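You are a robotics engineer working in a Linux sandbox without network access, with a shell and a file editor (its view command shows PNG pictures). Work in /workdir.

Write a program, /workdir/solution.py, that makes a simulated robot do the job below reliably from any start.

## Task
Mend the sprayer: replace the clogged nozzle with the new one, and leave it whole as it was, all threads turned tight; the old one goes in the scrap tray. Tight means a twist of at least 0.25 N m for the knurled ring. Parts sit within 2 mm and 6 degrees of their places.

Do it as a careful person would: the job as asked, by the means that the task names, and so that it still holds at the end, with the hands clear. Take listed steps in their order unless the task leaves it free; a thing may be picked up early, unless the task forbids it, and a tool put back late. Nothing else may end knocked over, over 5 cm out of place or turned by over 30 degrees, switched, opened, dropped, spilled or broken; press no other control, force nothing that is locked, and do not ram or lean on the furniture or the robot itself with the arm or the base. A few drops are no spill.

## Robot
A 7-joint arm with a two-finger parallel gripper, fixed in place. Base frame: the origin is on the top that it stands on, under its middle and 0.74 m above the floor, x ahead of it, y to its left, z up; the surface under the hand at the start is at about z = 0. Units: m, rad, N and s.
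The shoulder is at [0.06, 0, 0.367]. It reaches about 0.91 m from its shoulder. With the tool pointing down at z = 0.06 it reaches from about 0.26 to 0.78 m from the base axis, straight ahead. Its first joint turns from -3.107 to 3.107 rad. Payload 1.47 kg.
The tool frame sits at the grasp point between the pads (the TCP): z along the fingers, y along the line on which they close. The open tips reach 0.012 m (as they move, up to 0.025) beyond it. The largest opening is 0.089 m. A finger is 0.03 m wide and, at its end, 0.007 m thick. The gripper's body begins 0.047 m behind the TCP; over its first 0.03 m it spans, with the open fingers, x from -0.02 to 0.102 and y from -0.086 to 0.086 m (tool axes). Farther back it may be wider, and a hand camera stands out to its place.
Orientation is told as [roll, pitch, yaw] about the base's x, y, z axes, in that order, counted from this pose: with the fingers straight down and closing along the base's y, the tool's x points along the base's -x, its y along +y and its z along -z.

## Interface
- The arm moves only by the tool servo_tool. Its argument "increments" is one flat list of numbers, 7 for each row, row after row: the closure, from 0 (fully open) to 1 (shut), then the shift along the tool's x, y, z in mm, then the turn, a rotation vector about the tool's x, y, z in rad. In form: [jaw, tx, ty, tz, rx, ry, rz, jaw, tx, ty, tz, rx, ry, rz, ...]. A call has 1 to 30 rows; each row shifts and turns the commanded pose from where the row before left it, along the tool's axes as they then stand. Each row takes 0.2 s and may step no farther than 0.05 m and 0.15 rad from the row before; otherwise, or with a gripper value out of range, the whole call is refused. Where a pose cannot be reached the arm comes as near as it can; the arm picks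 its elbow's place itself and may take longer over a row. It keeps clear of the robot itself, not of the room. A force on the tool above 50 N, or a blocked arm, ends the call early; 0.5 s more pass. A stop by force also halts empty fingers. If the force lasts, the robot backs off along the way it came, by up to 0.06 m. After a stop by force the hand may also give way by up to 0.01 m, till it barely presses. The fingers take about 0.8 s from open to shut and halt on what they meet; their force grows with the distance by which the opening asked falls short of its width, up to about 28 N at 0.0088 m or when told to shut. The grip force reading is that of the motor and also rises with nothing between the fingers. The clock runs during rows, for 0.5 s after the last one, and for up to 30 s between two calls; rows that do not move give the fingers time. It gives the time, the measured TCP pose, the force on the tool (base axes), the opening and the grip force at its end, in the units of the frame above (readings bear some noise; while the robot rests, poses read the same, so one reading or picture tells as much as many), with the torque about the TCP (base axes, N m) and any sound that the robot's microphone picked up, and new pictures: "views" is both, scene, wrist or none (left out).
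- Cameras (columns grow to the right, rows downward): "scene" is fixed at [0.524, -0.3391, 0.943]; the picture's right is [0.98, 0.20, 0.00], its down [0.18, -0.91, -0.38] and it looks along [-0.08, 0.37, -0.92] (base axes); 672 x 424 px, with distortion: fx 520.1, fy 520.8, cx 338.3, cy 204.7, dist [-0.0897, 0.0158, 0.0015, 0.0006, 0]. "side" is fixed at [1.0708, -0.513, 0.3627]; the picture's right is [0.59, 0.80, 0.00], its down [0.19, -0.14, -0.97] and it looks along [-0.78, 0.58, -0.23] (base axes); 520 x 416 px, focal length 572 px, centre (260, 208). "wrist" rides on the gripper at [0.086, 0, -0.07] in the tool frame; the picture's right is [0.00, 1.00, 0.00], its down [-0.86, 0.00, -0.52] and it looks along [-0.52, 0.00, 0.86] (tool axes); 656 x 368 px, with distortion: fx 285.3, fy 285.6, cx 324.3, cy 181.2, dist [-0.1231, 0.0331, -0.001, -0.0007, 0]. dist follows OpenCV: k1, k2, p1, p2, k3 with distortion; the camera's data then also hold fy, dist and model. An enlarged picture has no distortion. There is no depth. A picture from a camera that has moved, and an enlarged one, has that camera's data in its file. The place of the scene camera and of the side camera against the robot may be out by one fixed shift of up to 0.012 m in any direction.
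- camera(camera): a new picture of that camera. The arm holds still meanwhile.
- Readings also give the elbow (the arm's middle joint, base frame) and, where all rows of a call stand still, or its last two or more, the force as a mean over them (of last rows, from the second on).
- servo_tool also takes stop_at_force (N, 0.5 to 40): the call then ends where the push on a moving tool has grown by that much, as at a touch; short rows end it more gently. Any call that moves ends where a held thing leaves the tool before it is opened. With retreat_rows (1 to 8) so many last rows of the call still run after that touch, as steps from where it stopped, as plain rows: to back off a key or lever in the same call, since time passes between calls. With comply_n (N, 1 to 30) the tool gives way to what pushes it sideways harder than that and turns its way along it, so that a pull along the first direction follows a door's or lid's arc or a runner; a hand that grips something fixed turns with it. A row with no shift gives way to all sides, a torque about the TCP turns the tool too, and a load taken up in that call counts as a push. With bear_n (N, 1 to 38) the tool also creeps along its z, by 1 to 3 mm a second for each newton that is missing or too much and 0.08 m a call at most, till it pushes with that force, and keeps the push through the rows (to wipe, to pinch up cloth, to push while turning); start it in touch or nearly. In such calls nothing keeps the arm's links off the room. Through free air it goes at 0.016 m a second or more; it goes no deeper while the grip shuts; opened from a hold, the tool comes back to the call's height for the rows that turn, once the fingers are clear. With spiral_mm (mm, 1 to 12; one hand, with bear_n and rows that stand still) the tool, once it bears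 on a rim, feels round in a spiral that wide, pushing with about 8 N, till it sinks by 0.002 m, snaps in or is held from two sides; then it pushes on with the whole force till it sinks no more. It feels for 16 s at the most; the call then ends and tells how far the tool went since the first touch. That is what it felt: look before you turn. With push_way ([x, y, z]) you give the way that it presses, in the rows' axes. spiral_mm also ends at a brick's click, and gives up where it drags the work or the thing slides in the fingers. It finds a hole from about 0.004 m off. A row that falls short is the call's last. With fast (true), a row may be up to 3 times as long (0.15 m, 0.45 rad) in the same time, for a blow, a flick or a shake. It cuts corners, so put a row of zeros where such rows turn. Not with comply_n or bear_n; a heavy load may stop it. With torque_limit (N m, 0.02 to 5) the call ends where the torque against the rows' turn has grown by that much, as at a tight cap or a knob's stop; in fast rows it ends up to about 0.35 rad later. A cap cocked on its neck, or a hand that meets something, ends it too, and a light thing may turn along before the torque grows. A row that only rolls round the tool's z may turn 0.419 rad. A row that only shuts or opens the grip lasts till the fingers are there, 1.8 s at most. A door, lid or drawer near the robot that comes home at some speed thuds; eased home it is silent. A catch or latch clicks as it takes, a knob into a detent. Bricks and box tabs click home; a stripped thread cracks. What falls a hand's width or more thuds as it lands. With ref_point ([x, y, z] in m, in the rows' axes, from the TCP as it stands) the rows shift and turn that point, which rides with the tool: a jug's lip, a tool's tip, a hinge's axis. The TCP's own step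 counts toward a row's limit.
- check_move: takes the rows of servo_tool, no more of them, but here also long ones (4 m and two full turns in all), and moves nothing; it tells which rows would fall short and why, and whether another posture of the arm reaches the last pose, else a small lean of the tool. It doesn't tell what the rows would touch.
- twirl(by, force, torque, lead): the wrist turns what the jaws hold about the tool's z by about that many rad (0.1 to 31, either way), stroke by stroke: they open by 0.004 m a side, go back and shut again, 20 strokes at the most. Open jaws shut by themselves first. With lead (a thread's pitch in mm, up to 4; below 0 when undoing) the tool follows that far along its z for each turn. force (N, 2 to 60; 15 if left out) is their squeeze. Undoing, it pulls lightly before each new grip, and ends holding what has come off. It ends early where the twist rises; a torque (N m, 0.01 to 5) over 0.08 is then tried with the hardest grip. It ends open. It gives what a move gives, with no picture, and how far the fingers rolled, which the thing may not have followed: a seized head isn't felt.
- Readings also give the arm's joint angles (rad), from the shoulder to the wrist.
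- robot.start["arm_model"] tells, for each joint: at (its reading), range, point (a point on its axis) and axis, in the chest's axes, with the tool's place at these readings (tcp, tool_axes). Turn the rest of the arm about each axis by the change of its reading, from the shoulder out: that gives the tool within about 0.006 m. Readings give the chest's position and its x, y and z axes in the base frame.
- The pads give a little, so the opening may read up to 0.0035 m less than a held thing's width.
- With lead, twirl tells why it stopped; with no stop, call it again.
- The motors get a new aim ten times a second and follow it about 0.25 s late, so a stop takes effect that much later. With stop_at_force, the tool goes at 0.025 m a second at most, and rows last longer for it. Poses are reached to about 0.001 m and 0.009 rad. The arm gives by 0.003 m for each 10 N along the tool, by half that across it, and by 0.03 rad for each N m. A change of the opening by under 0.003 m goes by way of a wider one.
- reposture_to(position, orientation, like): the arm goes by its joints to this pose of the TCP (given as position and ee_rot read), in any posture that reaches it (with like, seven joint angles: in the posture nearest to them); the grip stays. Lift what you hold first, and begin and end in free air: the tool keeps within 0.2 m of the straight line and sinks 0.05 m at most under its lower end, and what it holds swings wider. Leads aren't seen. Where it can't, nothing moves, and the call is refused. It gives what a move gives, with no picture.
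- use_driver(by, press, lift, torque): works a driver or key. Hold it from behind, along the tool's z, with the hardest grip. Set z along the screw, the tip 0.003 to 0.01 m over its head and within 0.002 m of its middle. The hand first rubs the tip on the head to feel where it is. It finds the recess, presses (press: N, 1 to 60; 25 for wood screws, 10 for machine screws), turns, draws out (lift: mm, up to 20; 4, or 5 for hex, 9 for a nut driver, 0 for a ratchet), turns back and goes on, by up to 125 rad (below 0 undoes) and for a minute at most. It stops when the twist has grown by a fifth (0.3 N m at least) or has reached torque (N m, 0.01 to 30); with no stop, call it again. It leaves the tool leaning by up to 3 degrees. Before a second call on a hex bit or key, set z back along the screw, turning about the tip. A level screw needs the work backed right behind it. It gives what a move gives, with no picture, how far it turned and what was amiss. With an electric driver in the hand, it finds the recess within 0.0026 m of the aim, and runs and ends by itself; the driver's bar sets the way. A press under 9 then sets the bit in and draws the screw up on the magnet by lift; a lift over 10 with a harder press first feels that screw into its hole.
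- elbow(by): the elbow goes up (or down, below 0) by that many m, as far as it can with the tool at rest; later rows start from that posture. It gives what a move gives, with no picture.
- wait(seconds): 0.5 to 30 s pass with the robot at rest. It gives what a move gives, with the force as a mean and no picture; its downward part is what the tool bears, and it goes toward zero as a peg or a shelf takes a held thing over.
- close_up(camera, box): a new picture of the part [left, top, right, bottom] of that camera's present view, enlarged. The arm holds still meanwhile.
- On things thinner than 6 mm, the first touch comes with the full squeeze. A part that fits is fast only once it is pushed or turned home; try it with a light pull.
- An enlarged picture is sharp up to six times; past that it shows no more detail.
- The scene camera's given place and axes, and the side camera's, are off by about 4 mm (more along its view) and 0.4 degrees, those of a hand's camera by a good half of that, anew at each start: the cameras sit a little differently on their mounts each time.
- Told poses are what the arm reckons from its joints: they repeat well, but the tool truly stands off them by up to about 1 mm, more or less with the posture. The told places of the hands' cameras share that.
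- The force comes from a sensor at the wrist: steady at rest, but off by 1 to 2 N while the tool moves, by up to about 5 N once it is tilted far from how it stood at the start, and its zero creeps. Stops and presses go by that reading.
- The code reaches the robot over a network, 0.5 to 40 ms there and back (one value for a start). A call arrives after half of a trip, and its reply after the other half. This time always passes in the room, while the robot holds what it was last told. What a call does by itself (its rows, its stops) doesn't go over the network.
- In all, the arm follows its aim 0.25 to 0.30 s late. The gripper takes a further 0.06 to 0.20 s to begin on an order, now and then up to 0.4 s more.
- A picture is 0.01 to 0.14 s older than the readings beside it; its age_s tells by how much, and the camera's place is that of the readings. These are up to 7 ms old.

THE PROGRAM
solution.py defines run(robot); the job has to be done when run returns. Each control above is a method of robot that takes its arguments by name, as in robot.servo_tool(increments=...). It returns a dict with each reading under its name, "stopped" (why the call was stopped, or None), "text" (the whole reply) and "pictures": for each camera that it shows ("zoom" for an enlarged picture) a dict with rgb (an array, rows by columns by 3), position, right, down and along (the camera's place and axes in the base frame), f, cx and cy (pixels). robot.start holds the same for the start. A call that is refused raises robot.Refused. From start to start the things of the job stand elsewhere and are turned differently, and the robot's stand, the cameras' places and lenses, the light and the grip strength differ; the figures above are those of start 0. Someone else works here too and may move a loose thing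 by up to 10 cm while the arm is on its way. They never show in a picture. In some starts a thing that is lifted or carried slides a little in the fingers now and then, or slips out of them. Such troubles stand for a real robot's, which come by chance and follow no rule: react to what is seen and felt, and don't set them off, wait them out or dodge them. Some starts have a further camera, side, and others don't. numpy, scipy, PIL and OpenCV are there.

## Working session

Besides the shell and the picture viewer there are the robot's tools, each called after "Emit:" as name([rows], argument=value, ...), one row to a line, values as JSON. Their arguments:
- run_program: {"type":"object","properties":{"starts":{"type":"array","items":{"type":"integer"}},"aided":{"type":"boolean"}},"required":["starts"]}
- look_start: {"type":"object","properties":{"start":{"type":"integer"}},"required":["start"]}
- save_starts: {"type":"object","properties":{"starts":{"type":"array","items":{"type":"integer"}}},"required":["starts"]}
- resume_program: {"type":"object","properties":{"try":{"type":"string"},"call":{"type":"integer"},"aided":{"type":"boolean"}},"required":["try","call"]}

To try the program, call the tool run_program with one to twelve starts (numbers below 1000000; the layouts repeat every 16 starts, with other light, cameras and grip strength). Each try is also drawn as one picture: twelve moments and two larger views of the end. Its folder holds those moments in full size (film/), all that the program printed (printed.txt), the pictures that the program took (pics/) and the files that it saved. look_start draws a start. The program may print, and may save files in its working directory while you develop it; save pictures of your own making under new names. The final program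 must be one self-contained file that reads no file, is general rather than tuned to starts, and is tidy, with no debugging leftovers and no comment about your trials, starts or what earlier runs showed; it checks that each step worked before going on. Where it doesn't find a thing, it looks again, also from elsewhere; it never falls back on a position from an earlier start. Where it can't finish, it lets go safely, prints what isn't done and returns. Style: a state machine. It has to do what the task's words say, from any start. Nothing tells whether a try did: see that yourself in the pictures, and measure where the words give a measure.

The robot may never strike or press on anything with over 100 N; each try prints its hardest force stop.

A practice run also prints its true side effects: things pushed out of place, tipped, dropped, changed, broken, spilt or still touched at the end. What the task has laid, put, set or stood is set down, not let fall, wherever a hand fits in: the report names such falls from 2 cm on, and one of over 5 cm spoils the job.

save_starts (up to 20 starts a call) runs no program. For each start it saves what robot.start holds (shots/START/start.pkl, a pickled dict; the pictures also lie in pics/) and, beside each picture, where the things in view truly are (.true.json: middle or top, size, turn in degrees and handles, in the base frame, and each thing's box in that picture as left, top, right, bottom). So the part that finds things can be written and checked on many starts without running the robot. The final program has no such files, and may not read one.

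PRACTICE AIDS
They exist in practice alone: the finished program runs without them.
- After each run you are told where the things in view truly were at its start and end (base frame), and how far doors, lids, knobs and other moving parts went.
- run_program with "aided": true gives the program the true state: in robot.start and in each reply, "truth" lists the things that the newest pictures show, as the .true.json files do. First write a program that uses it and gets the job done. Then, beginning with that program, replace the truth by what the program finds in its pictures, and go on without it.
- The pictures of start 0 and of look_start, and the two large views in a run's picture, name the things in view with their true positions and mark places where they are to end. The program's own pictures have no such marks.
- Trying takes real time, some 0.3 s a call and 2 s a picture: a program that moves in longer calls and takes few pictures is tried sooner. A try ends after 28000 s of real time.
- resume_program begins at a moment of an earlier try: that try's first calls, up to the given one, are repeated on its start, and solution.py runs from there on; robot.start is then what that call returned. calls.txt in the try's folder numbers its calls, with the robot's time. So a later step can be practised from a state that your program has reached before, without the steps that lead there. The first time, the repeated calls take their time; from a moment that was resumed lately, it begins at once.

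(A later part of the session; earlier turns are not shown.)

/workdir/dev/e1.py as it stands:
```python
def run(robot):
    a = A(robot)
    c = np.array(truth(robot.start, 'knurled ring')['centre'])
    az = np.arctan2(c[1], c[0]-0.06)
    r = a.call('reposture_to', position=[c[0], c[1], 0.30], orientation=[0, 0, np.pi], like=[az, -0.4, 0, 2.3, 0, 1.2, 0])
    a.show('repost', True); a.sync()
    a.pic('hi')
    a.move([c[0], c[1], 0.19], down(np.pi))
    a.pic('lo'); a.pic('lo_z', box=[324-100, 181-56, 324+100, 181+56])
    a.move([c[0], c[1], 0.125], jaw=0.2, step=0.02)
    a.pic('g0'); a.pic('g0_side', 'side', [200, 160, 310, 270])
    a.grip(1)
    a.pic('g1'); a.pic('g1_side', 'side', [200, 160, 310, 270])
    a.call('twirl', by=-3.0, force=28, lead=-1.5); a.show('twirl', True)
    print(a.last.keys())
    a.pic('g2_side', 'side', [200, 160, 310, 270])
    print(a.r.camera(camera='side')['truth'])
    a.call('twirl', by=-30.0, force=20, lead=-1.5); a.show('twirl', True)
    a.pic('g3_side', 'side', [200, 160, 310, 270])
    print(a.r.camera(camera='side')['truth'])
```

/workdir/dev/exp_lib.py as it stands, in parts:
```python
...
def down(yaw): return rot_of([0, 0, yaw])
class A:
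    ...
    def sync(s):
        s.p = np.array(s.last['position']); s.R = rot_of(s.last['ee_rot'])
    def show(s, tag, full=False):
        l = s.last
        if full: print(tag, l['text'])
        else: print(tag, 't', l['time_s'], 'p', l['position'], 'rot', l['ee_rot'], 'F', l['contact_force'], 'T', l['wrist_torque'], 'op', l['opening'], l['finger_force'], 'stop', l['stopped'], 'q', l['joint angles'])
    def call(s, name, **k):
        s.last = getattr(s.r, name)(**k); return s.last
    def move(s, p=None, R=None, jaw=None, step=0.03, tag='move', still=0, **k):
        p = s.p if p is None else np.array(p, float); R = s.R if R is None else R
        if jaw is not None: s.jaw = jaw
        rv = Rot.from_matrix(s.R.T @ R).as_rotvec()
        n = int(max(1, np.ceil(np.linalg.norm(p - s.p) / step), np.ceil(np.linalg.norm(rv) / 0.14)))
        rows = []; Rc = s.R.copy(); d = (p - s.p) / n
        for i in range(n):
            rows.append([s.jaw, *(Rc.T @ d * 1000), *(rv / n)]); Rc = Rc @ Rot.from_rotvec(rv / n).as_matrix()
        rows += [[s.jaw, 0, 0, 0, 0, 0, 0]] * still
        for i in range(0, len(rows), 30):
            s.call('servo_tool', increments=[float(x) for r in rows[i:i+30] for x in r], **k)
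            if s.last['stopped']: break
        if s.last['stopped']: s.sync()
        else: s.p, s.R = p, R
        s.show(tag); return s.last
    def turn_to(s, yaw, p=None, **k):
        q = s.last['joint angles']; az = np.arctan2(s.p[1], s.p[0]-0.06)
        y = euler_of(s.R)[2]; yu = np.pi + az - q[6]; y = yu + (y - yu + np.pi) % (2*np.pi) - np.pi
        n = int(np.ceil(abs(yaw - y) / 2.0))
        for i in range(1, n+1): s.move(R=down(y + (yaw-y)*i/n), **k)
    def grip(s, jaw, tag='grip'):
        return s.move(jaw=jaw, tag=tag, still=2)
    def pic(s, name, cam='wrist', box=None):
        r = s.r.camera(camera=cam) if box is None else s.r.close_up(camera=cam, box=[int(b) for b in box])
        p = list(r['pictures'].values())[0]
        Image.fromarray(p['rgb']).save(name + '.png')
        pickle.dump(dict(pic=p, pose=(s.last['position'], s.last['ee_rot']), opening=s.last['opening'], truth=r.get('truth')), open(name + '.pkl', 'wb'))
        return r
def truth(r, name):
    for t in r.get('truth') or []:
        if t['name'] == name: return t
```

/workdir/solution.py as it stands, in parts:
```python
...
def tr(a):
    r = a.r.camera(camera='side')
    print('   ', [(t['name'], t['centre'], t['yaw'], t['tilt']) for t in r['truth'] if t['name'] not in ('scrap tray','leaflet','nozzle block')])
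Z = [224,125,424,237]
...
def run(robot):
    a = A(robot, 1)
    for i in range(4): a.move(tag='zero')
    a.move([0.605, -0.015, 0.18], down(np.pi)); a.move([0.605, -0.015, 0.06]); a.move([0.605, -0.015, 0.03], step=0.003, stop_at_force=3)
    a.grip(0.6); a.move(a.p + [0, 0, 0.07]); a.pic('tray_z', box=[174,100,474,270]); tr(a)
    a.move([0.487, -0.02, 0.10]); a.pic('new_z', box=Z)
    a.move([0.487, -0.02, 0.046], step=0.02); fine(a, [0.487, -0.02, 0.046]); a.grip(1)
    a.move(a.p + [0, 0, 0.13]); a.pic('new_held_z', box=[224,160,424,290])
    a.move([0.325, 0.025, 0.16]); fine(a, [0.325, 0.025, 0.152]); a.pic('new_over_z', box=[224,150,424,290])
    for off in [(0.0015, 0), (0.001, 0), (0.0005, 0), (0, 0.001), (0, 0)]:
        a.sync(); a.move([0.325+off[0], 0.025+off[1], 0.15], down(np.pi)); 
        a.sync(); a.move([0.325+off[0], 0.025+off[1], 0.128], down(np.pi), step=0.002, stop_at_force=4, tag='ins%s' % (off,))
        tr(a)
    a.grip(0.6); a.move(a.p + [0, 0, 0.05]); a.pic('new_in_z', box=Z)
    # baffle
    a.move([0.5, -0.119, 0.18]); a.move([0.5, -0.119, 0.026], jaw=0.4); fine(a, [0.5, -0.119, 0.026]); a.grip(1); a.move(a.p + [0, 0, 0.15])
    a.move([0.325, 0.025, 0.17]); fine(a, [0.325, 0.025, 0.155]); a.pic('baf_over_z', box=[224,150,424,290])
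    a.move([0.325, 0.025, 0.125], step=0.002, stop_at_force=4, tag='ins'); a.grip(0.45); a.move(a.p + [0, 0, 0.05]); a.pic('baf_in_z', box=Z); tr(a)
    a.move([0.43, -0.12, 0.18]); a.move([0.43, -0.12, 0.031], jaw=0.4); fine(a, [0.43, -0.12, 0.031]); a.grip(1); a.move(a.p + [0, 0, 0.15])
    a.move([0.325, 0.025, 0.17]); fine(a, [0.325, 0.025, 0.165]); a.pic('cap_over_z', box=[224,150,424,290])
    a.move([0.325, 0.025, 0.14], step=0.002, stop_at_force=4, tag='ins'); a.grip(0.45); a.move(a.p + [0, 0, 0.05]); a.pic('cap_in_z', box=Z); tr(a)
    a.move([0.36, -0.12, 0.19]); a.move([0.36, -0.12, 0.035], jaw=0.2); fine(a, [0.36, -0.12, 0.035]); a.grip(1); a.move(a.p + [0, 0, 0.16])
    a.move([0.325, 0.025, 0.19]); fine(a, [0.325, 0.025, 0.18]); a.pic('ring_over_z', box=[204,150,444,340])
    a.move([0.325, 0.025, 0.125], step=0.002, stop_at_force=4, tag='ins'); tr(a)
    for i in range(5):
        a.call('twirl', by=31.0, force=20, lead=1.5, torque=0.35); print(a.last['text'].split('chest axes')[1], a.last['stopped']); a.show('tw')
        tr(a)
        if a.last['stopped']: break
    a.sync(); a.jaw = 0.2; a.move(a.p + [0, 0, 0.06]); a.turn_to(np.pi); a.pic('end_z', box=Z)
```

View /tmp/m.png

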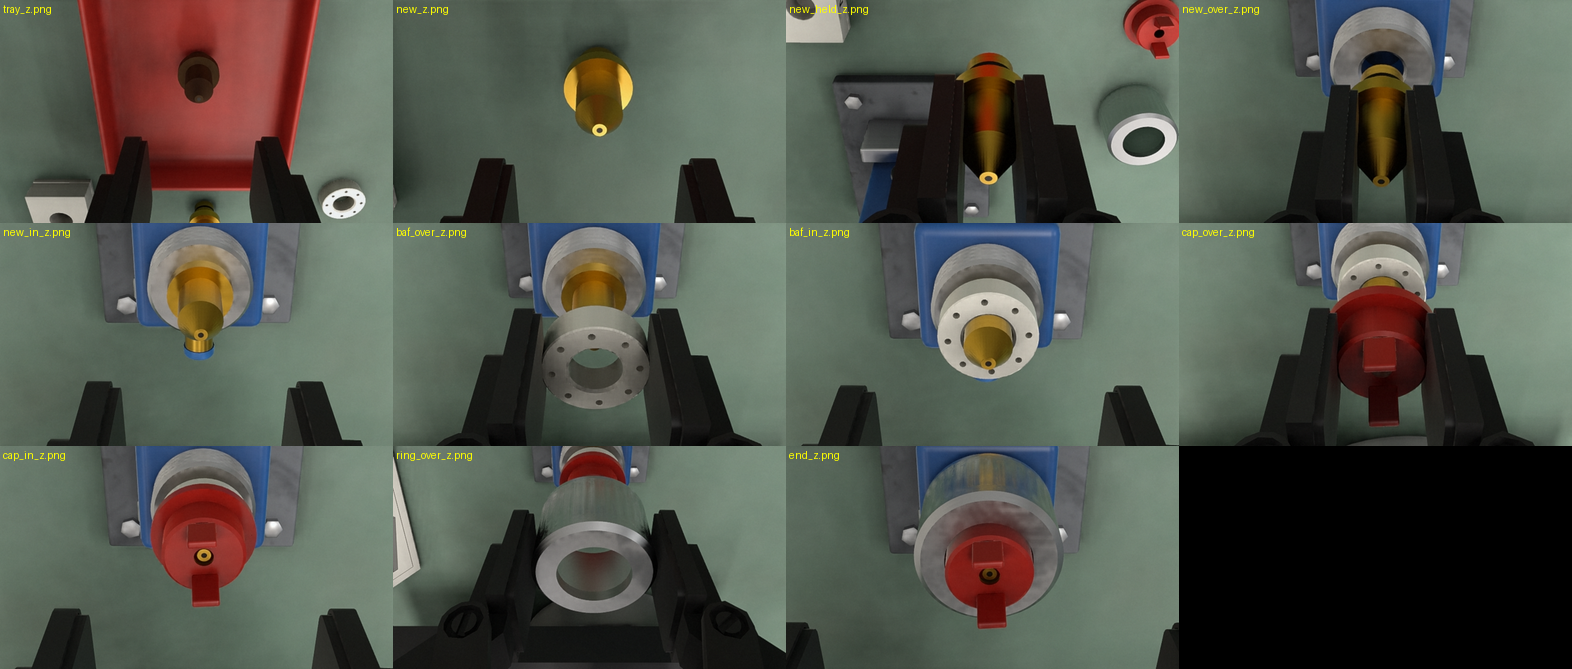

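```bash
cd /workdir
cat > dev/e4.py <<'EOF'
Z = [224,125,424,237]
class B(A):
    watch = None
    def show(s, tag, full=False):
        l = s.last; t = truth(l, s.watch) if s.watch else None
        rel = ''
        if t: rel = 'rel %s yaw %s tilt %s at %s' % (np.round((np.array(t['centre']) - l['position']) * 1000, 1), t['yaw'], t['tilt'], t['centre'])
        print(tag, s.watch, 't', l['time_s'], 'p', l['position'], 'F', l['contact_force'], 'op', l['opening'], l['finger_force'], rel, (l['stopped'] or '')[:150], l.get('sound', ''), l['text'].split('chest axes')[1].split(']]')[1].replace('\n', ' | ')[:200] if not l['stopped'] else '')
def tr(a, name):
    t = None
    for cam in ('wrist', 'scene'):
        r = a.r.camera(camera=cam); t = truth(r, name)
        if t and 'centre' in t or t and 'top' in t: break
    print('   ', name, t and (t.get('centre', t.get('top')), t['yaw'], t.get('tilt')))
    return t
def fine(a, p):
    for i in range(2):
        d = np.array(p) - a.last['position']; a.move(a.p + d, tag='fine')
    a.p = np.array(p, float)
H = {'knurled ring': (0.0345, 0.0155, 0.2), 'air cap': (0.0305, 0.013, 0.4), 'baffle ring': (0.0255, 0.005, 0.4), 'clogged nozzle': (0.0455, 0.021, 0.6), 'new nozzle': (0.0455, 0.021, 0.6)}
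def pick(a, name, guess):
    a.watch = name; h, c, jaw = H[name]
    a.move([guess[0], guess[1], 0.2], jaw=jaw, tag='over')
    for i in range(3):
        a.move([guess[0], guess[1], guess[2] - c + h + 0.06], tag='hover')
        t = tr(a, name); a.pic('look_%s_%d' % (name[:3], a.n), box=Z); a.n += 1
        new = np.array(t['centre'])
        if np.linalg.norm(new - guess) < 0.003: break
        print('MOVED', name, guess, new); guess = new
    if t['tilt'] > 10: raise SystemError('tilted')
    p = new + [0, 0, h - c]
    a.move(p, step=0.02, tag='down'); fine(a, p); a.grip(1)
    if a.last['opening'] < 0.005:
        print('MISSED'); a.grip(jaw); return pick(a, name, guess)
def carry(a, name, xy):
    a.move([a.p[0], a.p[1], 0.2], step=0.02, tag='lift')
    if a.last['opening'] < 0.005 or a.last['stopped']: return False
    a.move([xy[0], xy[1], 0.2], tag='carry')
    a.pic('held_%s_%d' % (name[:3], a.n), box=[204,160,444,320]); a.n += 1
    return a.last['opening'] > 0.005 and not a.last['stopped']
def transfer(a, name, src, dst, held=False, fit=False):
    h, c, jaw = H[name]
    for k in range(3):
        if not held: pick(a, name, np.array(src))
        held = False
        if carry(a, name, dst): break
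        print('LOST', name); a.grip(jaw); a.move([a.p[0], a.p[1], 0.2]); src = tr(a, name)['centre']
    t = tr(a, name); off = np.array(t['centre']) - a.last['position']
    p = np.array([dst[0], dst[1], dst[2] + c]) - off
    a.move(p + [0, 0, 0.04 if fit and 'noz' not in name else 0.018], tag='lower')
    if fit:
        fine(a, a.p)
        a.move(p - [0, 0, 0.003], step=0.003, stop_at_force=4, tag='ins')
        if a.last['position'][2] > p[2] + 0.002 and name != 'knurled ring':
            a.call('servo_tool', increments=[1, 0, 0, 0, 0, 0, 0] * 12, bear_n=6, comply_n=1); a.show('bear'); a.sync()
    else:
        a.move(p - [0, 0, 0.005], step=0.003, stop_at_force=3, tag='set')
    if fit and name == 'knurled ring': return
    a.grip(jaw, tag='open'); a.move([a.p[0], a.p[1], 0.2], tag='up')
def run(robot):
    a = B(robot)
    T = {}
    for cam in robot.start['pictures']:
        for t in robot.camera(camera=cam)['truth']: T.setdefault(t['name'], {}).update(t)
    c = np.array(T['knurled ring']['centre']); syaw = np.radians(T['knurled ring']['yaw'])
    az = np.arctan2(c[1], c[0]-0.06); yaw = np.pi + syaw
    a.call('reposture_to', position=[c[0], c[1], 0.32], orientation=[0, 0, float(yaw)], like=[az, -0.4, 0, 2.3, 0, 1.2, 0]); a.sync()
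    a.move([c[0], c[1], 0.32], down(yaw)); a.pic('hi'); a.pic('hi_scene', 'scene')
    Rs = Rot.from_euler('z', syaw).as_matrix()
    spots = [c * [1, 1, 0] + Rs @ [x, -0.19, 0] for x in (0.03, 0.10, 0.17)]
    pick(a, 'knurled ring', c)
    for i in range(4):
        a.call('twirl', by=-31.0, force=20, lead=-1.5); a.show('tw')
        if a.last['finger_force'] > 3: break
    a.sync(); a.move(a.p + [0, 0, 0.06], step=0.01, tag='lift'); a.turn_to(yaw, tag='turn')
    transfer(a, 'knurled ring', c, spots[0], held=True)
    at = lambda z: [c[0], c[1], z]
    transfer(a, 'air cap', at(0.127), spots[1])
    transfer(a, 'baffle ring', at(0.109), spots[2])
    tray = T['scrap tray']; tray = tray.get('top', tray.get('centre'))
    transfer(a, 'clogged nozzle', at(0.107), [tray[0] - 0.02, tray[1], 0.004])
    transfer(a, 'new nozzle', T['new nozzle']['centre'], at(0.086), fit=True)
    transfer(a, 'baffle ring', spots[2] + [0, 0, 0.005], at(0.104), fit=True)
    transfer(a, 'air cap', spots[1] + [0, 0, 0.013], at(0.114), fit=True)
    transfer(a, 'knurled ring', spots[0] + [0, 0, 0.016], at(0.097), fit=True)
    a.watch = 'air cap'; a.r.camera(camera='wrist')
    for i in range(5):
        a.call('twirl', by=31.0, force=20, lead=1.5, torque=0.35); a.show('tw')
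        if a.last['stopped']: break
    a.sync(); a.jaw = 0.2; a.move(a.p + [0, 0, 0.06]); a.turn_to(yaw); a.pic('end_z', box=Z)
EOF
cat dev/exp_lib.py dev/e4.py > solution.py
```

```text
(no output)
```

Emit:
run_program(starts=[4,7,10,12,14,15], aided=true)

```text
start 4: the program ran to its end; ended at 398 s after 166 calls; force stops 0; side effects: none; picture: runs/008_start4/film.png
truly, at the start (base frame, m): new nozzle middle [0.59, 0.048, 0.021], turned -21.0 degrees; air cap middle [0.475, 0.075, 0.127], turned 0.0 degrees; knurled ring middle [0.475, 0.075, 0.106], turned 0.0 degrees; scrap tray top [0.755, 0.035, 0.004], turned 0.0 degrees; leaflet middle [0.427, 0.356, 0.133], turned 7.0 degrees; nozzle block middle [0.62, 0.13, 0.009], turned 0.0 degrees
truly, at the end (base frame, m): new nozzle middle [0.475, 0.075, 0.107], turned -21.0 degrees; air cap middle [0.475, 0.074, 0.127], turned 0.0 degrees; knurled ring middle [0.475, 0.075, 0.106], turned -19.0 degrees; clogged nozzle middle [0.736, 0.038, 0.025], turned 14.0 degrees; scrap tray top [0.755, 0.035, 0.004], turned 0.0 degrees; nozzle block middle [0.62, 0.13, 0.009], turned 0.0 degrees; leaflet middle [0.427, 0.356, 0.133], turned 7.0 degrees; scrap tray middle [0.755, 0.035, 0.014], turned 0.0 degrees
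 0.016]   
    knurled ring ([0.505, -0.114, 0.016], 180.0, 0)
down knurled ring t 282.0 p [0.5046, -0.1142, 0.0351] F [0.2, -0.3, 0.3] op 0.0707 0.2 rel [  0.4   0.2 -19.1] yaw 180.0 tilt 0 at [0.505, -0.114, 0.016]   
fine knurled ring t 282.7 p [0.5052, -0.1132, 0.0353] F [0.1, -0.1, 0.2] op 0.0707 0.1 rel [ -0.2  -0.8 -19.3] yaw 180.0 tilt 0 at [0.505, -0.114, 0.016]   
fine knurled ring t 283.5 p [0.5043, -0.1143, 0.035] F [0.4, -0.1, 0.1] op 0.0707 0.1 rel [  0.7   0.3 -19. ] yaw 180.0 tilt 0 at [0.505, -0.114, 0.016]   
grip knurled ring t 285.2 p [0.5044, -0.1144, 0.035] F [0.1, -0.1, 0.3] op 0.0448 28.2 rel [  0.6   0.4 -19. ] yaw 180.0 tilt 0 at [0.505, -0.114, 0.016]   
lift knurled ring t 287.5 p [0.5044, -0.1127, 0.1991] F [-0.1, 0.0, -1.2] op 0.0448 28.1 rel [  0.6   0.7 -20.1] yaw 180.0 tilt 0 at [0.505, -0.112, 0.179]   
carry knurled ring t 289.5 p [0.4747, 0.0754, 0.1989] F [0.1, -0.2, -1.1] op 0.0448 27.7 rel [  0.3   0.6 -19.9] yaw 180.0 tilt 0 at [0.475, 0.076, 0.179]   
    knurled ring ([0.475, 0.076, 0.179], 180.0, 0)
lower knurled ring t 290.5 p [0.4749, 0.0745, 0.1716] F [0.1, -0.1, -1.2] op 0.0448 28.2 rel [  0.1   0.5 -19.6] yaw 180.0 tilt 0 at [0.475, 0.075, 0.152]   
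fine knurled ring t 291.2 p [0.4746, 0.0748, 0.1723] F [-0.1, 0.0, -0.9] op 0.0448 27.5 rel [  0.4   0.2 -20.3] yaw 180.0 tilt 0 at [0.475, 0.075, 0.152]   
fine knurled ring t 291.9 p [0.4748, 0.0747, 0.1724] F [0.2, 0.0, -0.9] op 0.0448 28.2 rel [  0.2   0.3 -19.4] yaw 180.0 tilt 0 at [0.475, 0.075, 0.153]   
ins knurled ring t 295.6 p [0.475, 0.0747, 0.1315] F [-0.4, -0.4, 0.8] op 0.0448 27.7 rel [  0.    0.3 -19.5] yaw 180.0 tilt 0 at [0.475, 0.075, 0.112] stopped in row 15: the force on the tool changed by as much as was asked; the commanded pose now lies on the row's line, as far along as the tool got  
tw air cap t 359.4 p [0.4755, 0.0747, 0.1275] F [0.4, 0.0, 0.4] op 0.0672 0.1 rel [-0.5 -0.7 -0.5] yaw 0.0 tilt 0 at [0.475, 0.074, 0.127]    | fingers rolled: 18.151 | strokes: 7
tw air cap t 395.7 p [0.4759, 0.0746, 0.1262] F [0.2, 0.1, 0.4] op 0.0675 0.1 rel [-0.9 -0.6  0.8] yaw 0.0 tilt 0 at [0.475, 0.074, 0.127] the twist at the wrist rose to the torque asked for  
move air cap t 396.8 p [0.4756, 0.0755, 0.1866] F [0.3, -0.2, 0.2] op 0.0707 0.1 rel [ -0.6  -1.5 -59.6] yaw 0.0 tilt 0 at [0.475, 0.074, 0.127]   
move air cap t 397.7 p [0.4757, 0.075, 0.1864] F [0.8, 0.0, 0.2] op 0.0707 0.0 rel [ -0.7  -1.  -59.4] yaw 0.0 tilt 0 at [0.475, 0.074, 0.127]

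start 7: the program ran to its end; ended at 394 s after 152 calls; force stops 0; side effects: none; picture: runs/008_start7/film.png
truly, at the start (base frame, m): new nozzle middle [0.453, 0.048, 0.021], turned 133.0 degrees; air cap middle [0.325, 0.125, 0.127], turned 0.0 degrees; knurled ring middle [0.325, 0.125, 0.106], turned 0.0 degrees; scrap tray top [0.605, 0.085, 0.004], turned 0.0 degrees
truly, at the end (base frame, m): new nozzle middle [0.325, 0.125, 0.107], turned 131.0 degrees; air cap middle [0.325, 0.125, 0.127], turned -72.0 degrees; knurled ring middle [0.325, 0.125, 0.106], turned -179.0 degrees; clogged nozzle middle [0.585, 0.085, 0.025], turned -1.0 degrees; scrap tray top [0.605, 0.085, 0.004], turned 0.0 degrees; nozzle block middle [0.47, 0.18, 0.009], turned 0.0 degrees; leaflet middle [0.387, 0.441, 0.133], turned -7.0 degrees; scrap tray middle [0.605, 0.085, 0.014], turned 0.0 degrees
ed ring ([0.356, -0.065, 0.016], -178.0, 0)
down knurled ring t 267.9 p [0.3554, -0.0655, 0.035] F [0.0, -0.1, 0.2] op 0.0707 0.0 rel [  0.6   0.5 -19. ] yaw -178.0 tilt 0 at [0.356, -0.065, 0.016]   
fine knurled ring t 268.7 p [0.3559, -0.0641, 0.0343] F [-0.3, -0.4, 0.2] op 0.0707 0.1 rel [  0.1  -0.9 -18.3] yaw -178.0 tilt 0 at [0.356, -0.065, 0.016]   
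fine knurled ring t 269.4 p [0.3557, -0.0652, 0.0351] F [0.2, -0.4, -0.1] op 0.0707 0.0 rel [  0.3   0.2 -19.1] yaw -178.0 tilt 0 at [0.356, -0.065, 0.016]   
grip knurled ring t 271.2 p [0.3557, -0.0653, 0.035] F [0.3, -0.1, 0.4] op 0.0448 27.6 rel [  0.3   0.3 -19. ] yaw -178.0 tilt 0 at [0.356, -0.065, 0.016]   
lift knurled ring t 273.5 p [0.3548, -0.0652, 0.2] F [-0.1, -0.2, -1.0] op 0.0448 28.4 rel [  1.2   0.2 -20. ] yaw -178.0 tilt 0 at [0.356, -0.065, 0.18]   
carry knurled ring t 275.5 p [0.3248, 0.1251, 0.2003] F [0.1, -0.2, -1.2] op 0.0448 27.7 rel [  0.2  -0.1 -19.3] yaw -178.0 tilt 0 at [0.325, 0.125, 0.181]   
    knurled ring ([0.326, 0.125, 0.181], -178.0, 0)
lower knurled ring t 276.5 p [0.3235, 0.1255, 0.1727] F [0.1, 0.2, -1.2] op 0.0448 27.7 rel [  0.5  -0.5 -19.7] yaw -178.0 tilt 0 at [0.324, 0.125, 0.153]   
fine knurled ring t 277.2 p [0.3243, 0.1241, 0.1711] F [-0.1, 0.0, -0.9] op 0.0448 27.8 rel [  0.7  -0.1 -20.1] yaw -178.0 tilt 0 at [0.325, 0.124, 0.151]   
fine knurled ring t 277.9 p [0.3235, 0.1253, 0.1719] F [-0.2, -0.2, -1.0] op 0.0448 27.8 rel [  0.5  -0.3 -19.9] yaw -178.0 tilt 0 at [0.324, 0.125, 0.152]   
ins knurled ring t 281.2 p [0.3235, 0.1256, 0.1379] F [-0.4, -0.4, 0.8] op 0.0448 27.6 rel [  0.5   0.4 -19.9] yaw -178.0 tilt 0 at [0.324, 0.126, 0.118] stopped in row 14: the force on the tool changed by as much as was asked; the commanded pose now lies on the row's line, as far along as the tool got  
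tw air cap t 345.1 p [0.325, 0.1252, 0.1347] F [0.0, 0.1, 0.1] op 0.0672 0.0 rel [ 0.  -0.2 -7.7] yaw -72.0 tilt 0 at [0.325, 0.125, 0.127]    | fingers rolled: 18.675 | strokes: 7
tw air cap t 391.0 p [0.3257, 0.1252, 0.1329] F [0.1, 0.1, 0.2] op 0.0668 0.1 rel [-0.7 -0.2 -5.9] yaw -72.0 tilt 0 at [0.325, 0.125, 0.127] the twist at the wrist rose to the torque asked for  
move air cap t 391.9 p [0.325, 0.1255, 0.1935] F [0.1, -0.3, 0.3] op 0.0707 0.0 rel [  0.   -0.5 -66.5] yaw -72.0 tilt 0 at [0.325, 0.125, 0.127]   
move air cap t 393.5 p [0.3259, 0.1255, 0.1931] F [0.1, 0.2, 0.2] op 0.0707 0.1 rel [ -0.9  -0.5 -66.1] yaw -72.0 tilt 0 at [0.325, 0.125, 0.127]

start 10: the program ran to its end; ended at 437 s after 159 calls; force stops 0; side effects: none; picture: runs/008_start10/film.png
truly, at the start (base frame, m): new nozzle middle [0.445, -0.082, 0.021], turned 11.0 degrees; air cap middle [0.325, 0.025, 0.127], turned 0.0 degrees; knurled ring middle [0.325, 0.025, 0.106], turned 0.0 degrees; scrap tray top [0.605, -0.015, 0.004], turned 0.0 degrees
truly, at the end (base frame, m): new nozzle middle [0.325, 0.025, 0.107], turned 12.0 degrees; air cap middle [0.325, 0.025, 0.127], turned -8.0 degrees; knurled ring middle [0.325, 0.025, 0.106], turned -71.0 degrees; clogged nozzle middle [0.585, -0.014, 0.025], turned 0.0 degrees; scrap tray top [0.605, -0.015, 0.004], turned 0.0 degrees; nozzle block middle [0.47, 0.08, 0.009], turned 0.0 degrees; leaflet middle [0.284, 0.27, 0.133], turned -8.0 degrees; scrap tray middle [0.605, -0.015, 0.014], turned 0.0 degrees
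   knurled ring ([0.355, -0.165, 0.016], -50.0, 0)
down knurled ring t 310.0 p [0.3556, -0.1644, 0.0349] F [0.1, 0.2, -0.4] op 0.0707 0.1 rel [ -0.6  -0.6 -18.9] yaw -50.0 tilt 0 at [0.355, -0.165, 0.016]   
fine knurled ring t 310.7 p [0.3545, -0.1648, 0.0345] F [-0.1, -0.1, -0.5] op 0.0707 0.1 rel [  0.5  -0.2 -18.5] yaw -50.0 tilt 0 at [0.355, -0.165, 0.016]   
fine knurled ring t 311.5 p [0.3557, -0.1659, 0.036] F [0.0, -0.3, -0.4] op 0.0707 0.1 rel [ -0.7   0.9 -20. ] yaw -50.0 tilt 0 at [0.355, -0.165, 0.016]   
grip knurled ring t 313.3 p [0.3554, -0.1653, 0.036] F [-0.1, -0.1, -0.4] op 0.0448 27.6 rel [ -0.4   0.3 -20. ] yaw -50.0 tilt 0 at [0.355, -0.165, 0.016]   
lift knurled ring t 315.6 p [0.3547, -0.1656, 0.2002] F [0.0, 0.1, -1.3] op 0.0448 27.4 rel [ -0.7   0.6 -20.2] yaw -50.0 tilt 0 at [0.354, -0.165, 0.18]   
carry knurled ring t 317.6 p [0.3247, 0.024, 0.2] F [-0.1, -0.3, -1.5] op 0.0448 27.9 rel [ -0.7   0.  -20. ] yaw -50.0 tilt 0 at [0.324, 0.024, 0.18]   
    knurled ring ([0.324, 0.024, 0.18], -50.0, 0)
lower knurled ring t 318.6 p [0.3251, 0.0239, 0.1732] F [-0.3, -0.2, -1.6] op 0.0448 27.3 rel [ -1.1   0.1 -20.2] yaw -50.0 tilt 0 at [0.324, 0.024, 0.153]   
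fine knurled ring t 319.3 p [0.3263, 0.0253, 0.1727] F [-0.2, -0.2, -1.4] op 0.0448 27.4 rel [ -1.3  -0.3 -20.7] yaw -50.0 tilt 0 at [0.325, 0.025, 0.152]   
fine knurled ring t 320.1 p [0.3257, 0.025, 0.1721] F [0.0, -0.1, -1.3] op 0.0448 27.5 rel [ -0.7   0.  -20.1] yaw -50.0 tilt 0 at [0.325, 0.025, 0.152]   
ins knurled ring t 323.3 p [0.3251, 0.0247, 0.1386] F [0.0, -0.2, 0.0] op 0.0448 28.0 rel [ -1.1   0.3 -20.6] yaw -50.0 tilt 0 at [0.324, 0.025, 0.118] stopped in row 14: the force on the tool changed by as much as was asked; the commanded pose now lies on the row's line, as far along as the tool got  
tw air cap t 389.5 p [0.3243, 0.0254, 0.1329] F [0.1, -0.2, -0.2] op 0.0671 0.1 rel [ 0.7 -0.4 -5.9] yaw -8.0 tilt 0 at [0.325, 0.025, 0.127]    | fingers rolled: 18.85 | strokes: 7
tw air cap t 434.6 p [0.324, 0.025, 0.1317] F [-0.1, -0.4, -0.5] op 0.0677 0.0 rel [ 1.   0.  -4.7] yaw -8.0 tilt 0 at [0.325, 0.025, 0.127] the twist at the wrist rose to the torque asked for  
move air cap t 435.5 p [0.3229, 0.0249, 0.1915] F [-0.1, -0.5, -0.6] op 0.0716 0.1 rel [  2.1   0.1 -64.5] yaw -8.0 tilt 0 at [0.325, 0.025, 0.127]   
move air cap t 436.7 p [0.3235, 0.0249, 0.1918] F [-0.1, -0.6, -0.2] op 0.0716 0.0 rel [  1.5   0.1 -64.8] yaw -8.0 tilt 0 at [0.325, 0.025, 0.127]

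start 12: the program ran to its end; ended at 403 s after 152 calls; force stops 0; side effects: none; picture: runs/008_start12/film.png
truly, at the start (base frame, m): new nozzle middle [0.541, 0.004, 0.021], turned 146.0 degrees; air cap middle [0.475, 0.125, 0.127], turned 0.0 degrees; knurled ring middle [0.475, 0.125, 0.106], turned 0.0 degrees; scrap tray top [0.755, 0.085, 0.004], turned 0.0 degrees; leaflet middle [0.42, 0.361, 0.133], turned 2.0 degrees; nozzle block middle [0.62, 0.18, 0.009], turned 0.0 degrees; scrap tray middle [0.755, 0.085, 0.014], turned 0.0 degrees
truly, at the end (base frame, m): new nozzle middle [0.475, 0.125, 0.107], turned 146.0 degrees; air cap middle [0.475, 0.125, 0.127], turned -3.0 degrees; knurled ring middle [0.475, 0.125, 0.106], turned -137.0 degrees; clogged nozzle middle [0.737, 0.085, 0.025], turned -1.0 degrees; scrap tray top [0.755, 0.085, 0.004], turned 0.0 degrees; nozzle block middle [0.62, 0.18, 0.009], turned 0.0 degrees; leaflet middle [0.42, 0.361, 0.133], turned 2.0 degrees; scrap tray middle [0.755, 0.085, 0.014], turned 0.0 degrees
ring ([0.505, -0.064, 0.016], -157.0, 0)
down knurled ring t 285.0 p [0.5055, -0.0648, 0.0358] F [0.4, -0.2, -0.2] op 0.0707 0.1 rel [ -0.5   0.8 -19.8] yaw -157.0 tilt 0 at [0.505, -0.064, 0.016]   
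fine knurled ring t 285.7 p [0.5045, -0.0643, 0.0348] F [0.3, -0.4, 0.0] op 0.0707 0.0 rel [  0.5   0.3 -18.8] yaw -157.0 tilt 0 at [0.505, -0.064, 0.016]   
fine knurled ring t 286.5 p [0.5049, -0.0635, 0.0356] F [0.5, -0.1, -0.2] op 0.0707 0.0 rel [  0.1  -0.5 -19.6] yaw -157.0 tilt 0 at [0.505, -0.064, 0.016]   
grip knurled ring t 288.5 p [0.5049, -0.0636, 0.0356] F [0.5, 0.1, 0.0] op 0.0448 26.6 rel [  0.1  -0.4 -19.6] yaw -157.0 tilt 0 at [0.505, -0.064, 0.016]   
lift knurled ring t 290.9 p [0.5045, -0.0643, 0.1997] F [0.3, 0.0, -1.4] op 0.0448 26.2 rel [  0.5   0.3 -19.7] yaw -157.0 tilt 0 at [0.505, -0.064, 0.18]   
carry knurled ring t 292.8 p [0.4747, 0.1251, 0.1988] F [0.1, -0.4, -1.2] op 0.0448 26.5 rel [  0.3  -0.1 -19.8] yaw -157.0 tilt 0 at [0.475, 0.125, 0.179]   
    knurled ring ([0.475, 0.125, 0.179], -157.0, 0)
lower knurled ring t 293.8 p [0.4745, 0.1253, 0.1722] F [0.2, -0.5, -1.3] op 0.0448 26.4 rel [  0.5  -0.3 -20.2] yaw -157.0 tilt 0 at [0.475, 0.125, 0.152]   
fine knurled ring t 294.5 p [0.4743, 0.1252, 0.1717] F [0.2, -0.3, -1.2] op 0.0448 26.6 rel [  0.7  -0.2 -19.7] yaw -157.0 tilt 0 at [0.475, 0.125, 0.152]   
fine knurled ring t 295.4 p [0.4754, 0.1247, 0.1726] F [0.2, -0.4, -1.1] op 0.0448 26.8 rel [  0.6   0.3 -19.6] yaw -157.0 tilt 0 at [0.476, 0.125, 0.153]   
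ins knurled ring t 298.7 p [0.4752, 0.1251, 0.1386] F [0.4, -0.2, -0.4] op 0.0448 26.7 rel [ -0.2  -0.1 -19.6] yaw -157.0 tilt 0 at [0.475, 0.125, 0.119] stopped in row 14: the force on the tool changed by as much as was asked; the commanded pose now lies on the row's line, as far along as the tool got  
tw air cap t 362.3 p [0.4749, 0.1246, 0.1332] F [0.2, 0.0, -0.2] op 0.0677 0.2 rel [ 0.1  0.4 -6.2] yaw -3.0 tilt 0 at [0.475, 0.125, 0.127]    | fingers rolled: 18.151 | strokes: 7
tw air cap t 398.3 p [0.4751, 0.1253, 0.1318] F [0.4, 0.3, -0.2] op 0.0677 0.1 rel [-0.1 -0.3 -4.8] yaw -3.0 tilt 0 at [0.475, 0.125, 0.127] the twist at the wrist rose to the torque asked for  
move air cap t 399.4 p [0.4746, 0.1255, 0.1923] F [0.6, 0.4, -0.3] op 0.0716 0.0 rel [  0.4  -0.5 -65.3] yaw -3.0 tilt 0 at [0.475, 0.125, 0.127]   
move air cap t 402.8 p [0.4751, 0.1256, 0.1919] F [0.5, 0.2, -0.2] op 0.0716 0.1 rel [ -0.1  -0.6 -64.9] yaw -3.0 tilt 0 at [0.475, 0.125, 0.127]

start 14: the program ran to its end; ended at 389 s after 152 calls; force stops 0; side effects: none; picture: runs/008_start14/film.png
truly, at the start (base frame, m): new nozzle middle [0.52, 0.063, 0.021], turned 175.0 degrees; air cap middle [0.375, 0.075, 0.127], turned 0.0 degrees; knurled ring middle [0.375, 0.075, 0.106], turned 0.0 degrees; scrap tray top [0.655, 0.035, 0.004], turned 0.0 degrees
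truly, at the end (base frame, m): new nozzle middle [0.375, 0.075, 0.107], turned 175.0 degrees; air cap middle [0.375, 0.075, 0.127], turned 20.0 degrees; knurled ring middle [0.375, 0.075, 0.106], turned -16.0 degrees; clogged nozzle middle [0.635, 0.034, 0.025], turned -2.0 degrees; scrap tray top [0.655, 0.035, 0.004], turned 0.0 degrees; nozzle block middle [0.52, 0.13, 0.009], turned 0.0 degrees; leaflet middle [0.378, 0.365, 0.133], turned 10.0 degrees; scrap tray middle [0.655, 0.035, 0.014], turned 0.0 degrees
  knurled ring ([0.406, -0.114, 0.016], -175.0, 0)
down knurled ring t 271.7 p [0.4066, -0.1139, 0.0351] F [-0.1, 0.0, 0.3] op 0.0708 0.0 rel [ -0.6  -0.1 -19.1] yaw -175.0 tilt 0 at [0.406, -0.114, 0.016]   
fine knurled ring t 272.4 p [0.4066, -0.1139, 0.035] F [-0.2, -0.1, 0.1] op 0.0708 0.0 rel [ -0.6  -0.1 -19. ] yaw -175.0 tilt 0 at [0.406, -0.114, 0.016]   
fine knurled ring t 273.2 p [0.4053, -0.1146, 0.035] F [-0.5, -0.1, 0.2] op 0.0708 0.1 rel [  0.7   0.6 -19. ] yaw -175.0 tilt 0 at [0.406, -0.114, 0.016]   
grip knurled ring t 275.0 p [0.4051, -0.1144, 0.0349] F [0.0, 0.4, 0.0] op 0.0447 27.9 rel [  0.9   0.4 -18.9] yaw -175.0 tilt 0 at [0.406, -0.114, 0.016]   
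lift knurled ring t 277.4 p [0.4042, -0.1139, 0.2002] F [-0.1, -0.3, -0.7] op 0.0447 27.5 rel [  0.8  -0.1 -19.2] yaw -175.0 tilt 0 at [0.405, -0.114, 0.181]   
carry knurled ring t 279.3 p [0.3729, 0.0748, 0.1991] F [-0.5, -0.3, -0.7] op 0.0447 27.4 rel [  0.1   0.2 -19.1] yaw -175.0 tilt 0 at [0.373, 0.075, 0.18]   
    knurled ring ([0.374, 0.075, 0.18], -175.0, 0)
lower knurled ring t 280.4 p [0.3722, 0.0748, 0.1714] F [-0.3, -0.2, -0.7] op 0.0447 28.0 rel [  0.8   0.2 -19.4] yaw -175.0 tilt 0 at [0.373, 0.075, 0.152]   
fine knurled ring t 281.1 p [0.3742, 0.0745, 0.1712] F [-0.4, -0.4, -0.9] op 0.0447 27.3 rel [ -0.2   0.5 -19.2] yaw -175.0 tilt 0 at [0.374, 0.075, 0.152]   
fine knurled ring t 281.9 p [0.3738, 0.0745, 0.1719] F [-0.2, 0.0, -0.9] op 0.0447 27.5 rel [  0.2   0.5 -19.9] yaw -175.0 tilt 0 at [0.374, 0.075, 0.152]   
ins knurled ring t 285.6 p [0.3742, 0.0749, 0.1314] F [-0.1, 0.2, 0.3] op 0.0447 27.7 rel [  0.8   0.1 -19.4] yaw -174.0 tilt 0 at [0.375, 0.075, 0.112] stopped in row 15: the force on the tool changed by as much as was asked; the commanded pose now lies on the row's line, as far along as the tool got  
tw air cap t 351.1 p [0.375, 0.075, 0.1268] F [-0.3, 0.0, 0.3] op 0.0672 0.0 rel [0.  0.  0.2] yaw 20.0 tilt 0 at [0.375, 0.075, 0.127]    | fingers rolled: 18.151 | strokes: 7
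tw air cap t 386.7 p [0.375, 0.075, 0.1244] F [-0.4, 0.3, 0.5] op 0.0664 0.0 rel [0.  0.  2.6] yaw 20.0 tilt 0 at [0.375, 0.075, 0.127] the twist at the wrist rose to the torque asked for  
move air cap t 387.8 p [0.375, 0.0751, 0.1851] F [0.2, 0.0, 0.4] op 0.0716 0.1 rel [  0.   -0.1 -58.1] yaw 20.0 tilt 0 at [0.375, 0.075, 0.127]   
move air cap t 389.2 p [0.3755, 0.0748, 0.1851] F [-0.5, -0.2, 0.1] op 0.0716 0.0 rel [ -0.5   0.2 -58.1] yaw 20.0 tilt 0 at [0.375, 0.075, 0.127]

start 15: the program ran to its end; ended at 404 s after 156 calls; force stops 0; side effects: none; picture: runs/008_start15/film.png
truly, at the start (base frame, m): new nozzle middle [0.436, -0.033, 0.021], turned 18.0 degrees; air cap middle [0.275, 0.075, 0.127], turned 0.0 degrees; knurled ring middle [0.275, 0.075, 0.106], turned 0.0 degrees; scrap tray top [0.555, 0.035, 0.004], turned 0.0 degrees; scrap tray middle [0.555, 0.035, 0.014], turned 0.0 degrees
truly, at the end (base frame, m): new nozzle middle [0.275, 0.075, 0.107], turned 16.0 degrees; air cap middle [0.275, 0.075, 0.127], turned 4.0 degrees; knurled ring middle [0.275, 0.075, 0.106], turned 179.0 degrees; clogged nozzle middle [0.536, 0.036, 0.025], turned 12.0 degrees; scrap tray top [0.555, 0.035, 0.004], turned 0.0 degrees; nozzle block middle [0.42, 0.13, 0.009], turned 0.0 degrees; leaflet middle [0.371, 0.333, 0.133], turned -13.0 degrees; scrap tray middle [0.555, 0.035, 0.014], turned 0.0 degrees
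114, 0.016]   
    knurled ring ([0.305, -0.114, 0.016], 169.0, 0)
down knurled ring t 276.4 p [0.3051, -0.1153, 0.0348] F [-0.2, 0.5, 1.0] op 0.0716 0.0 rel [ -0.1   1.3 -18.8] yaw 169.0 tilt 0 at [0.305, -0.114, 0.016]   
fine knurled ring t 277.3 p [0.3046, -0.1134, 0.0352] F [-0.4, 0.2, 1.4] op 0.0716 0.0 rel [  0.4  -0.6 -19.2] yaw 169.0 tilt 0 at [0.305, -0.114, 0.016]   
fine knurled ring t 278.0 p [0.3051, -0.1141, 0.0355] F [-0.5, 0.4, 0.8] op 0.0716 0.0 rel [ -0.1   0.1 -19.5] yaw 169.0 tilt 0 at [0.305, -0.114, 0.016]   
grip knurled ring t 279.8 p [0.3049, -0.114, 0.0354] F [-0.1, 0.4, 1.0] op 0.044 27.8 rel [  0.1   0.  -19.4] yaw 169.0 tilt 0 at [0.305, -0.114, 0.016]   
lift knurled ring t 282.4 p [0.3045, -0.1142, 0.2] F [-0.3, 0.5, -0.3] op 0.044 27.5 rel [  0.5   0.2 -20. ] yaw 169.0 tilt 0 at [0.305, -0.114, 0.18]   
carry knurled ring t 284.3 p [0.2745, 0.0754, 0.1993] F [-0.2, 0.2, -0.4] op 0.044 28.2 rel [  0.5  -0.4 -25.3] yaw 169.0 tilt 0 at [0.275, 0.075, 0.174]   
    knurled ring ([0.275, 0.075, 0.173], 169.0, 0)
lower knurled ring t 285.3 p [0.2748, 0.0752, 0.1786] F [-0.2, 0.5, -0.4] op 0.044 28.3 rel [  0.2  -0.2 -25.6] yaw 169.0 tilt 0 at [0.275, 0.075, 0.153]   
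fine knurled ring t 286.1 p [0.2744, 0.0752, 0.1784] F [0.0, 0.4, -0.1] op 0.044 28.0 rel [  0.6  -0.2 -25.4] yaw 169.0 tilt 0 at [0.275, 0.075, 0.153]   
fine knurled ring t 286.8 p [0.2747, 0.0766, 0.1793] F [-0.1, 0.5, -0.2] op 0.044 27.6 rel [  0.3  -0.6 -26.3] yaw 169.0 tilt 0 at [0.275, 0.076, 0.153]   
ins knurled ring t 290.1 p [0.2751, 0.0761, 0.1443] F [0.1, 0.4, 1.3] op 0.044 28.1 rel [ -0.1  -0.1 -26.3] yaw 169.0 tilt 0 at [0.275, 0.076, 0.118] stopped in row 14: the force on the tool changed by as much as was asked; the commanded pose now lies on the row's line, as far along as the tool got  
tw air cap t 354.8 p [0.2752, 0.0746, 0.1393] F [0.0, 0.6, 0.8] op 0.0668 0.0 rel [ -0.2   0.4 -12.3] yaw 4.0 tilt 0 at [0.275, 0.075, 0.127]    | fingers rolled: 18.326 | strokes: 7
tw air cap t 401.3 p [0.2754, 0.0751, 0.138] F [-0.2, 0.9, 0.8] op 0.066 0.1 rel [ -0.4  -0.1 -11. ] yaw 4.0 tilt 0 at [0.275, 0.075, 0.127] the twist at the wrist rose to the torque asked for  
move air cap t 402.2 p [0.2748, 0.0751, 0.1982] F [-0.5, 0.5, 0.5] op 0.0712 0.0 rel [  0.2  -0.1 -71.2] yaw 4.0 tilt 0 at [0.275, 0.075, 0.127]   
move air cap t 404.2 p [0.2749, 0.0749, 0.1979] F [-0.3, 0.8, 0.8] op 0.0712 0.1 rel [  0.1   0.1 -70.9] yaw 4.0 tilt 0 at [0.275, 0.075, 0.127]
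```

```bash
cd /workdir; ls runs; grep -E "MOVED|MISSED|LOST|Error" runs/0{08,09,1}*/printed.txt
```

```text
002_start0
003_start0
004_start0
005_start0
006_start0
007_start0
008_start10
008_start12
008_start14
008_start15
008_start4
008_start7
runs/008_start10/printed.txt:MOVED new nozzle [ 0.445 -0.082  0.021] [ 0.472 -0.044  0.021]
runs/008_start10/printed.txt:MOVED new nozzle [ 0.472 -0.044  0.021] [ 0.491 -0.016  0.021]
runs/008_start15/printed.txt:MOVED air cap [ 0.375 -0.115  0.013] [ 0.375 -0.102  0.013]
runs/008_start4/printed.txt:LOST clogged nozzlegrep: runs/009*/printed.txt: No such file or directory
grep: runs/01*/printed.txt: No such file or directory
```

```bash
cd /workdir/runs; f() { sed -E 's/ F \[[^]]*\]//; s/: the force on the tool changed.*//; s/ t [0-9.]+//' | cut -c1-230; }
echo "--- 4"; grep -B4 -A5 LOST 008_start4/printed.txt | f
echo "--- 10"; grep -B3 -A1 MOVED 008_start10/printed.txt | f
echo "--- 15";  grep -B1 MOVED 008_start15/printed.txt | f
python3 - <<'EOF'
import re,glob
for d in sorted(glob.glob('008_*')):
    print(d); out=[]; prev=None
    for l in open(d+'/printed.txt'):
        m=re.match(r'(\w+) (.*?) t ([\d.]+) p (\[.*?\]).*op ([\d.]+) ([\d.]+) rel \[(.*?)\] yaw (\S+) tilt (\S+)',l)
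        if not m: continue
        tag,name,t,p,op,ff,rel,yaw,tilt=m.groups(); rel=[float(x) for x in rel.split()]
        if float(ff)>10:
            if prev and prev[0]==name and (max(abs(a-b) for a,b in zip(rel,prev[1]))>1.8 or abs(float(tilt)-prev[2])>1 or (abs(float(yaw)-prev[3])>3 and tag not in('tw','turn'))): print('   slide',tag,name,t,prev[1:],rel,tilt,yaw,op)
            prev=(name,rel,float(tilt),float(yaw))
        else: prev=None
        if tag in('bear','ins'): out.append('%s %s z%s'%(tag,name[:3],p.split()[-1][:-1]))
        if name=='air cap' and tag in('grip','tw','open'): out.append('[%s yaw %s]'%(tag,yaw))
    print('  ',' '.join(out))
EOF
```

```text
--- 4
fine clogged nozzle p [0.4744, 0.0751, 0.1308] op 0.0358 0.1 rel [  0.6  -0.1 -23.8] yaw 0.0 tilt 0 at [0.475, 0.075, 0.107]   
grip clogged nozzle p [0.4745, 0.075, 0.1308] op 0.0141 28.7 rel [  0.5   0.  -23.8] yaw 1.0 tilt 1 at [0.475, 0.075, 0.107]   
lift clogged nozzle p [0.4744, 0.0758, 0.1998] op 0.0125 1.0 rel [ -0.4   1.2 -78.8] yaw 6.0 tilt 23 at [0.474, 0.077, 0.121]   
carry clogged nozzle p [0.5215, 0.0665, 0.2001] op 0.0 22.9 rel [ -59.5  132.5 -178.1] yaw 22.0 tilt 5 at [0.462, 0.199, 0.022] stopped in row 3: the held thing left the tool; the commanded pose is now the measured one  
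LOST clogged nozzle
grip clogged nozzle p [0.5218, 0.0692, 0.2001] op 0.0358 0.1 rel [ -59.8  131.8 -179.1] yaw 22.0 tilt 0 at [0.462, 0.201, 0.021]   
move clogged nozzle p [0.5218, 0.0692, 0.2001] op 0.0358 0.3 rel [ -59.8  131.8 -179.1] yaw 22.0 tilt 0 at [0.462, 0.201, 0.021]   
    clogged nozzle ([0.462, 0.201, 0.021], 22.0, 0)
over clogged nozzle p [0.4609, 0.2024, 0.2002] op 0.0358 0.1 rel [   1.1   -1.4 -179.2] yaw 22.0 tilt 0 at [0.462, 0.201, 0.021]   
hover clogged nozzle p [0.4605, 0.2038, 0.1063] op 0.0358 0.1 rel [  1.5  -2.8 -85.3] yaw 22.0 tilt 0 at [0.462, 0.201, 0.021]   
--- 10
over new nozzle p [0.4453, -0.0827, 0.1994] op 0.0356 0.0 rel [  -0.3    0.7 -178.4] yaw 11.0 tilt 0 at [0.445, -0.082, 0.021]   
hover new nozzle p [0.4458, -0.0826, 0.1054] op 0.0356 0.1 rel [ 24.2  36.6 -84.4] yaw 13.0 tilt 0 at [0.47, -0.046, 0.021]   
    new nozzle ([0.472, -0.044, 0.021], 13.0, 0)
MOVED new nozzle [ 0.445 -0.082  0.021] [ 0.472 -0.044  0.021]
hover new nozzle p [0.472, -0.044, 0.1055] op 0.0356 0.2 rel [ 19.   28.  -84.5] yaw 14.0 tilt 0 at [0.491, -0.016, 0.021]   
    new nozzle ([0.491, -0.016, 0.021], 14.0, 0)
MOVED new nozzle [ 0.472 -0.044  0.021] [ 0.491 -0.016  0.021]
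hover new nozzle p [0.4911, -0.0161, 0.1054] op 0.0356 0.1 rel [ -0.1   0.1 -84.4] yaw 14.0 tilt 0 at [0.491, -0.016, 0.021]   
--- 15
    air cap ([0.375, -0.102, 0.013], 11.0, 0)
MOVED air cap [ 0.375 -0.115  0.013] [ 0.375 -0.102  0.013]
008_start10
   slide set knurled ring 182.0 ([1.1, 0.5, -20.1], 2.0, -50.0) [0.6, 0.5, -19.6] 0 -50.0 0.0448
   slide carry baffle ring 274.8 ([-1.3, 0.4, -20.4], 0.0, 7.0) [-0.8, 0.4, -20.2] 0 18.0 0.0292
   [grip yaw 6.0] [open yaw 6.0] ins new z0.134 ins baf z0.1291 [grip yaw 6.0] ins air z0.1441 [open yaw 6.0] ins knu z0.1386 [tw yaw -8.0] [tw yaw -8.0]
008_start12
   [grip yaw -1.0] [open yaw -1.0] ins new z0.1316 ins baf z0.1302 [grip yaw -1.0] ins air z0.1447 [open yaw -1.0] ins knu z0.1386 [tw yaw -3.0] [tw yaw -3.0]
008_start14
   [grip yaw 21.0] [open yaw 21.0] ins new z0.1312 ins baf z0.1298 [grip yaw 20.0] ins air z0.1437 [open yaw 20.0] ins knu z0.1314 [tw yaw 20.0] [tw yaw 20.0]
008_start15
   slide lift knurled ring 131.7 ([0.2, 0.4, -17.7], 1.0, 29.0) [0.4, 0.7, -22.1] 0 29.0 0.044
   slide carry clogged nozzle 198.2 ([-0.7, -0.7, -23.6], 1.0, 1.0) [-0.8, -0.4, -23.2] 1 12.0 0.0136
   slide carry knurled ring 284.3 ([0.5, 0.2, -20.0], 0.0, 169.0) [0.5, -0.4, -25.3] 0 169.0 0.044
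   [grip yaw 10.0] [open yaw 11.0] ins new z0.1425 bear new z0.1316 ins baf z0.1288 [grip yaw 11.0] ins air z0.1439 [open yaw 11.0] ins knu z0.1443 [tw yaw 4.0] [tw yaw 4.0]
008_start4
   slide carry knurled ring 141.1 ([-0.1, 0.3, -18.9], 0.0, -180.0) [0.0, 0.3, -19.5] 0 180.0 0.0448
   slide lift clogged nozzle 206.3 ([0.1, -0.2, -24.2], 1.0, 22.0) [-0.6, 0.1, -25.0] 0 14.0 0.0141
   [grip yaw 0.0] [open yaw 0.0] ins new z0.1309 ins baf z0.1296 [grip yaw 0.0] ins air z0.1451 [open yaw 0.0] ins knu z0.1315 [tw yaw 0.0] [tw yaw 0.0]
008_start7
   [grip yaw 0.0] [open yaw 0.0] ins new z0.1315 ins baf z0.1299 [grip yaw 0.0] ins air z0.1449 [open yaw 0.0] ins knu z0.1379 [tw yaw -72.0] [tw yaw -72.0]
```

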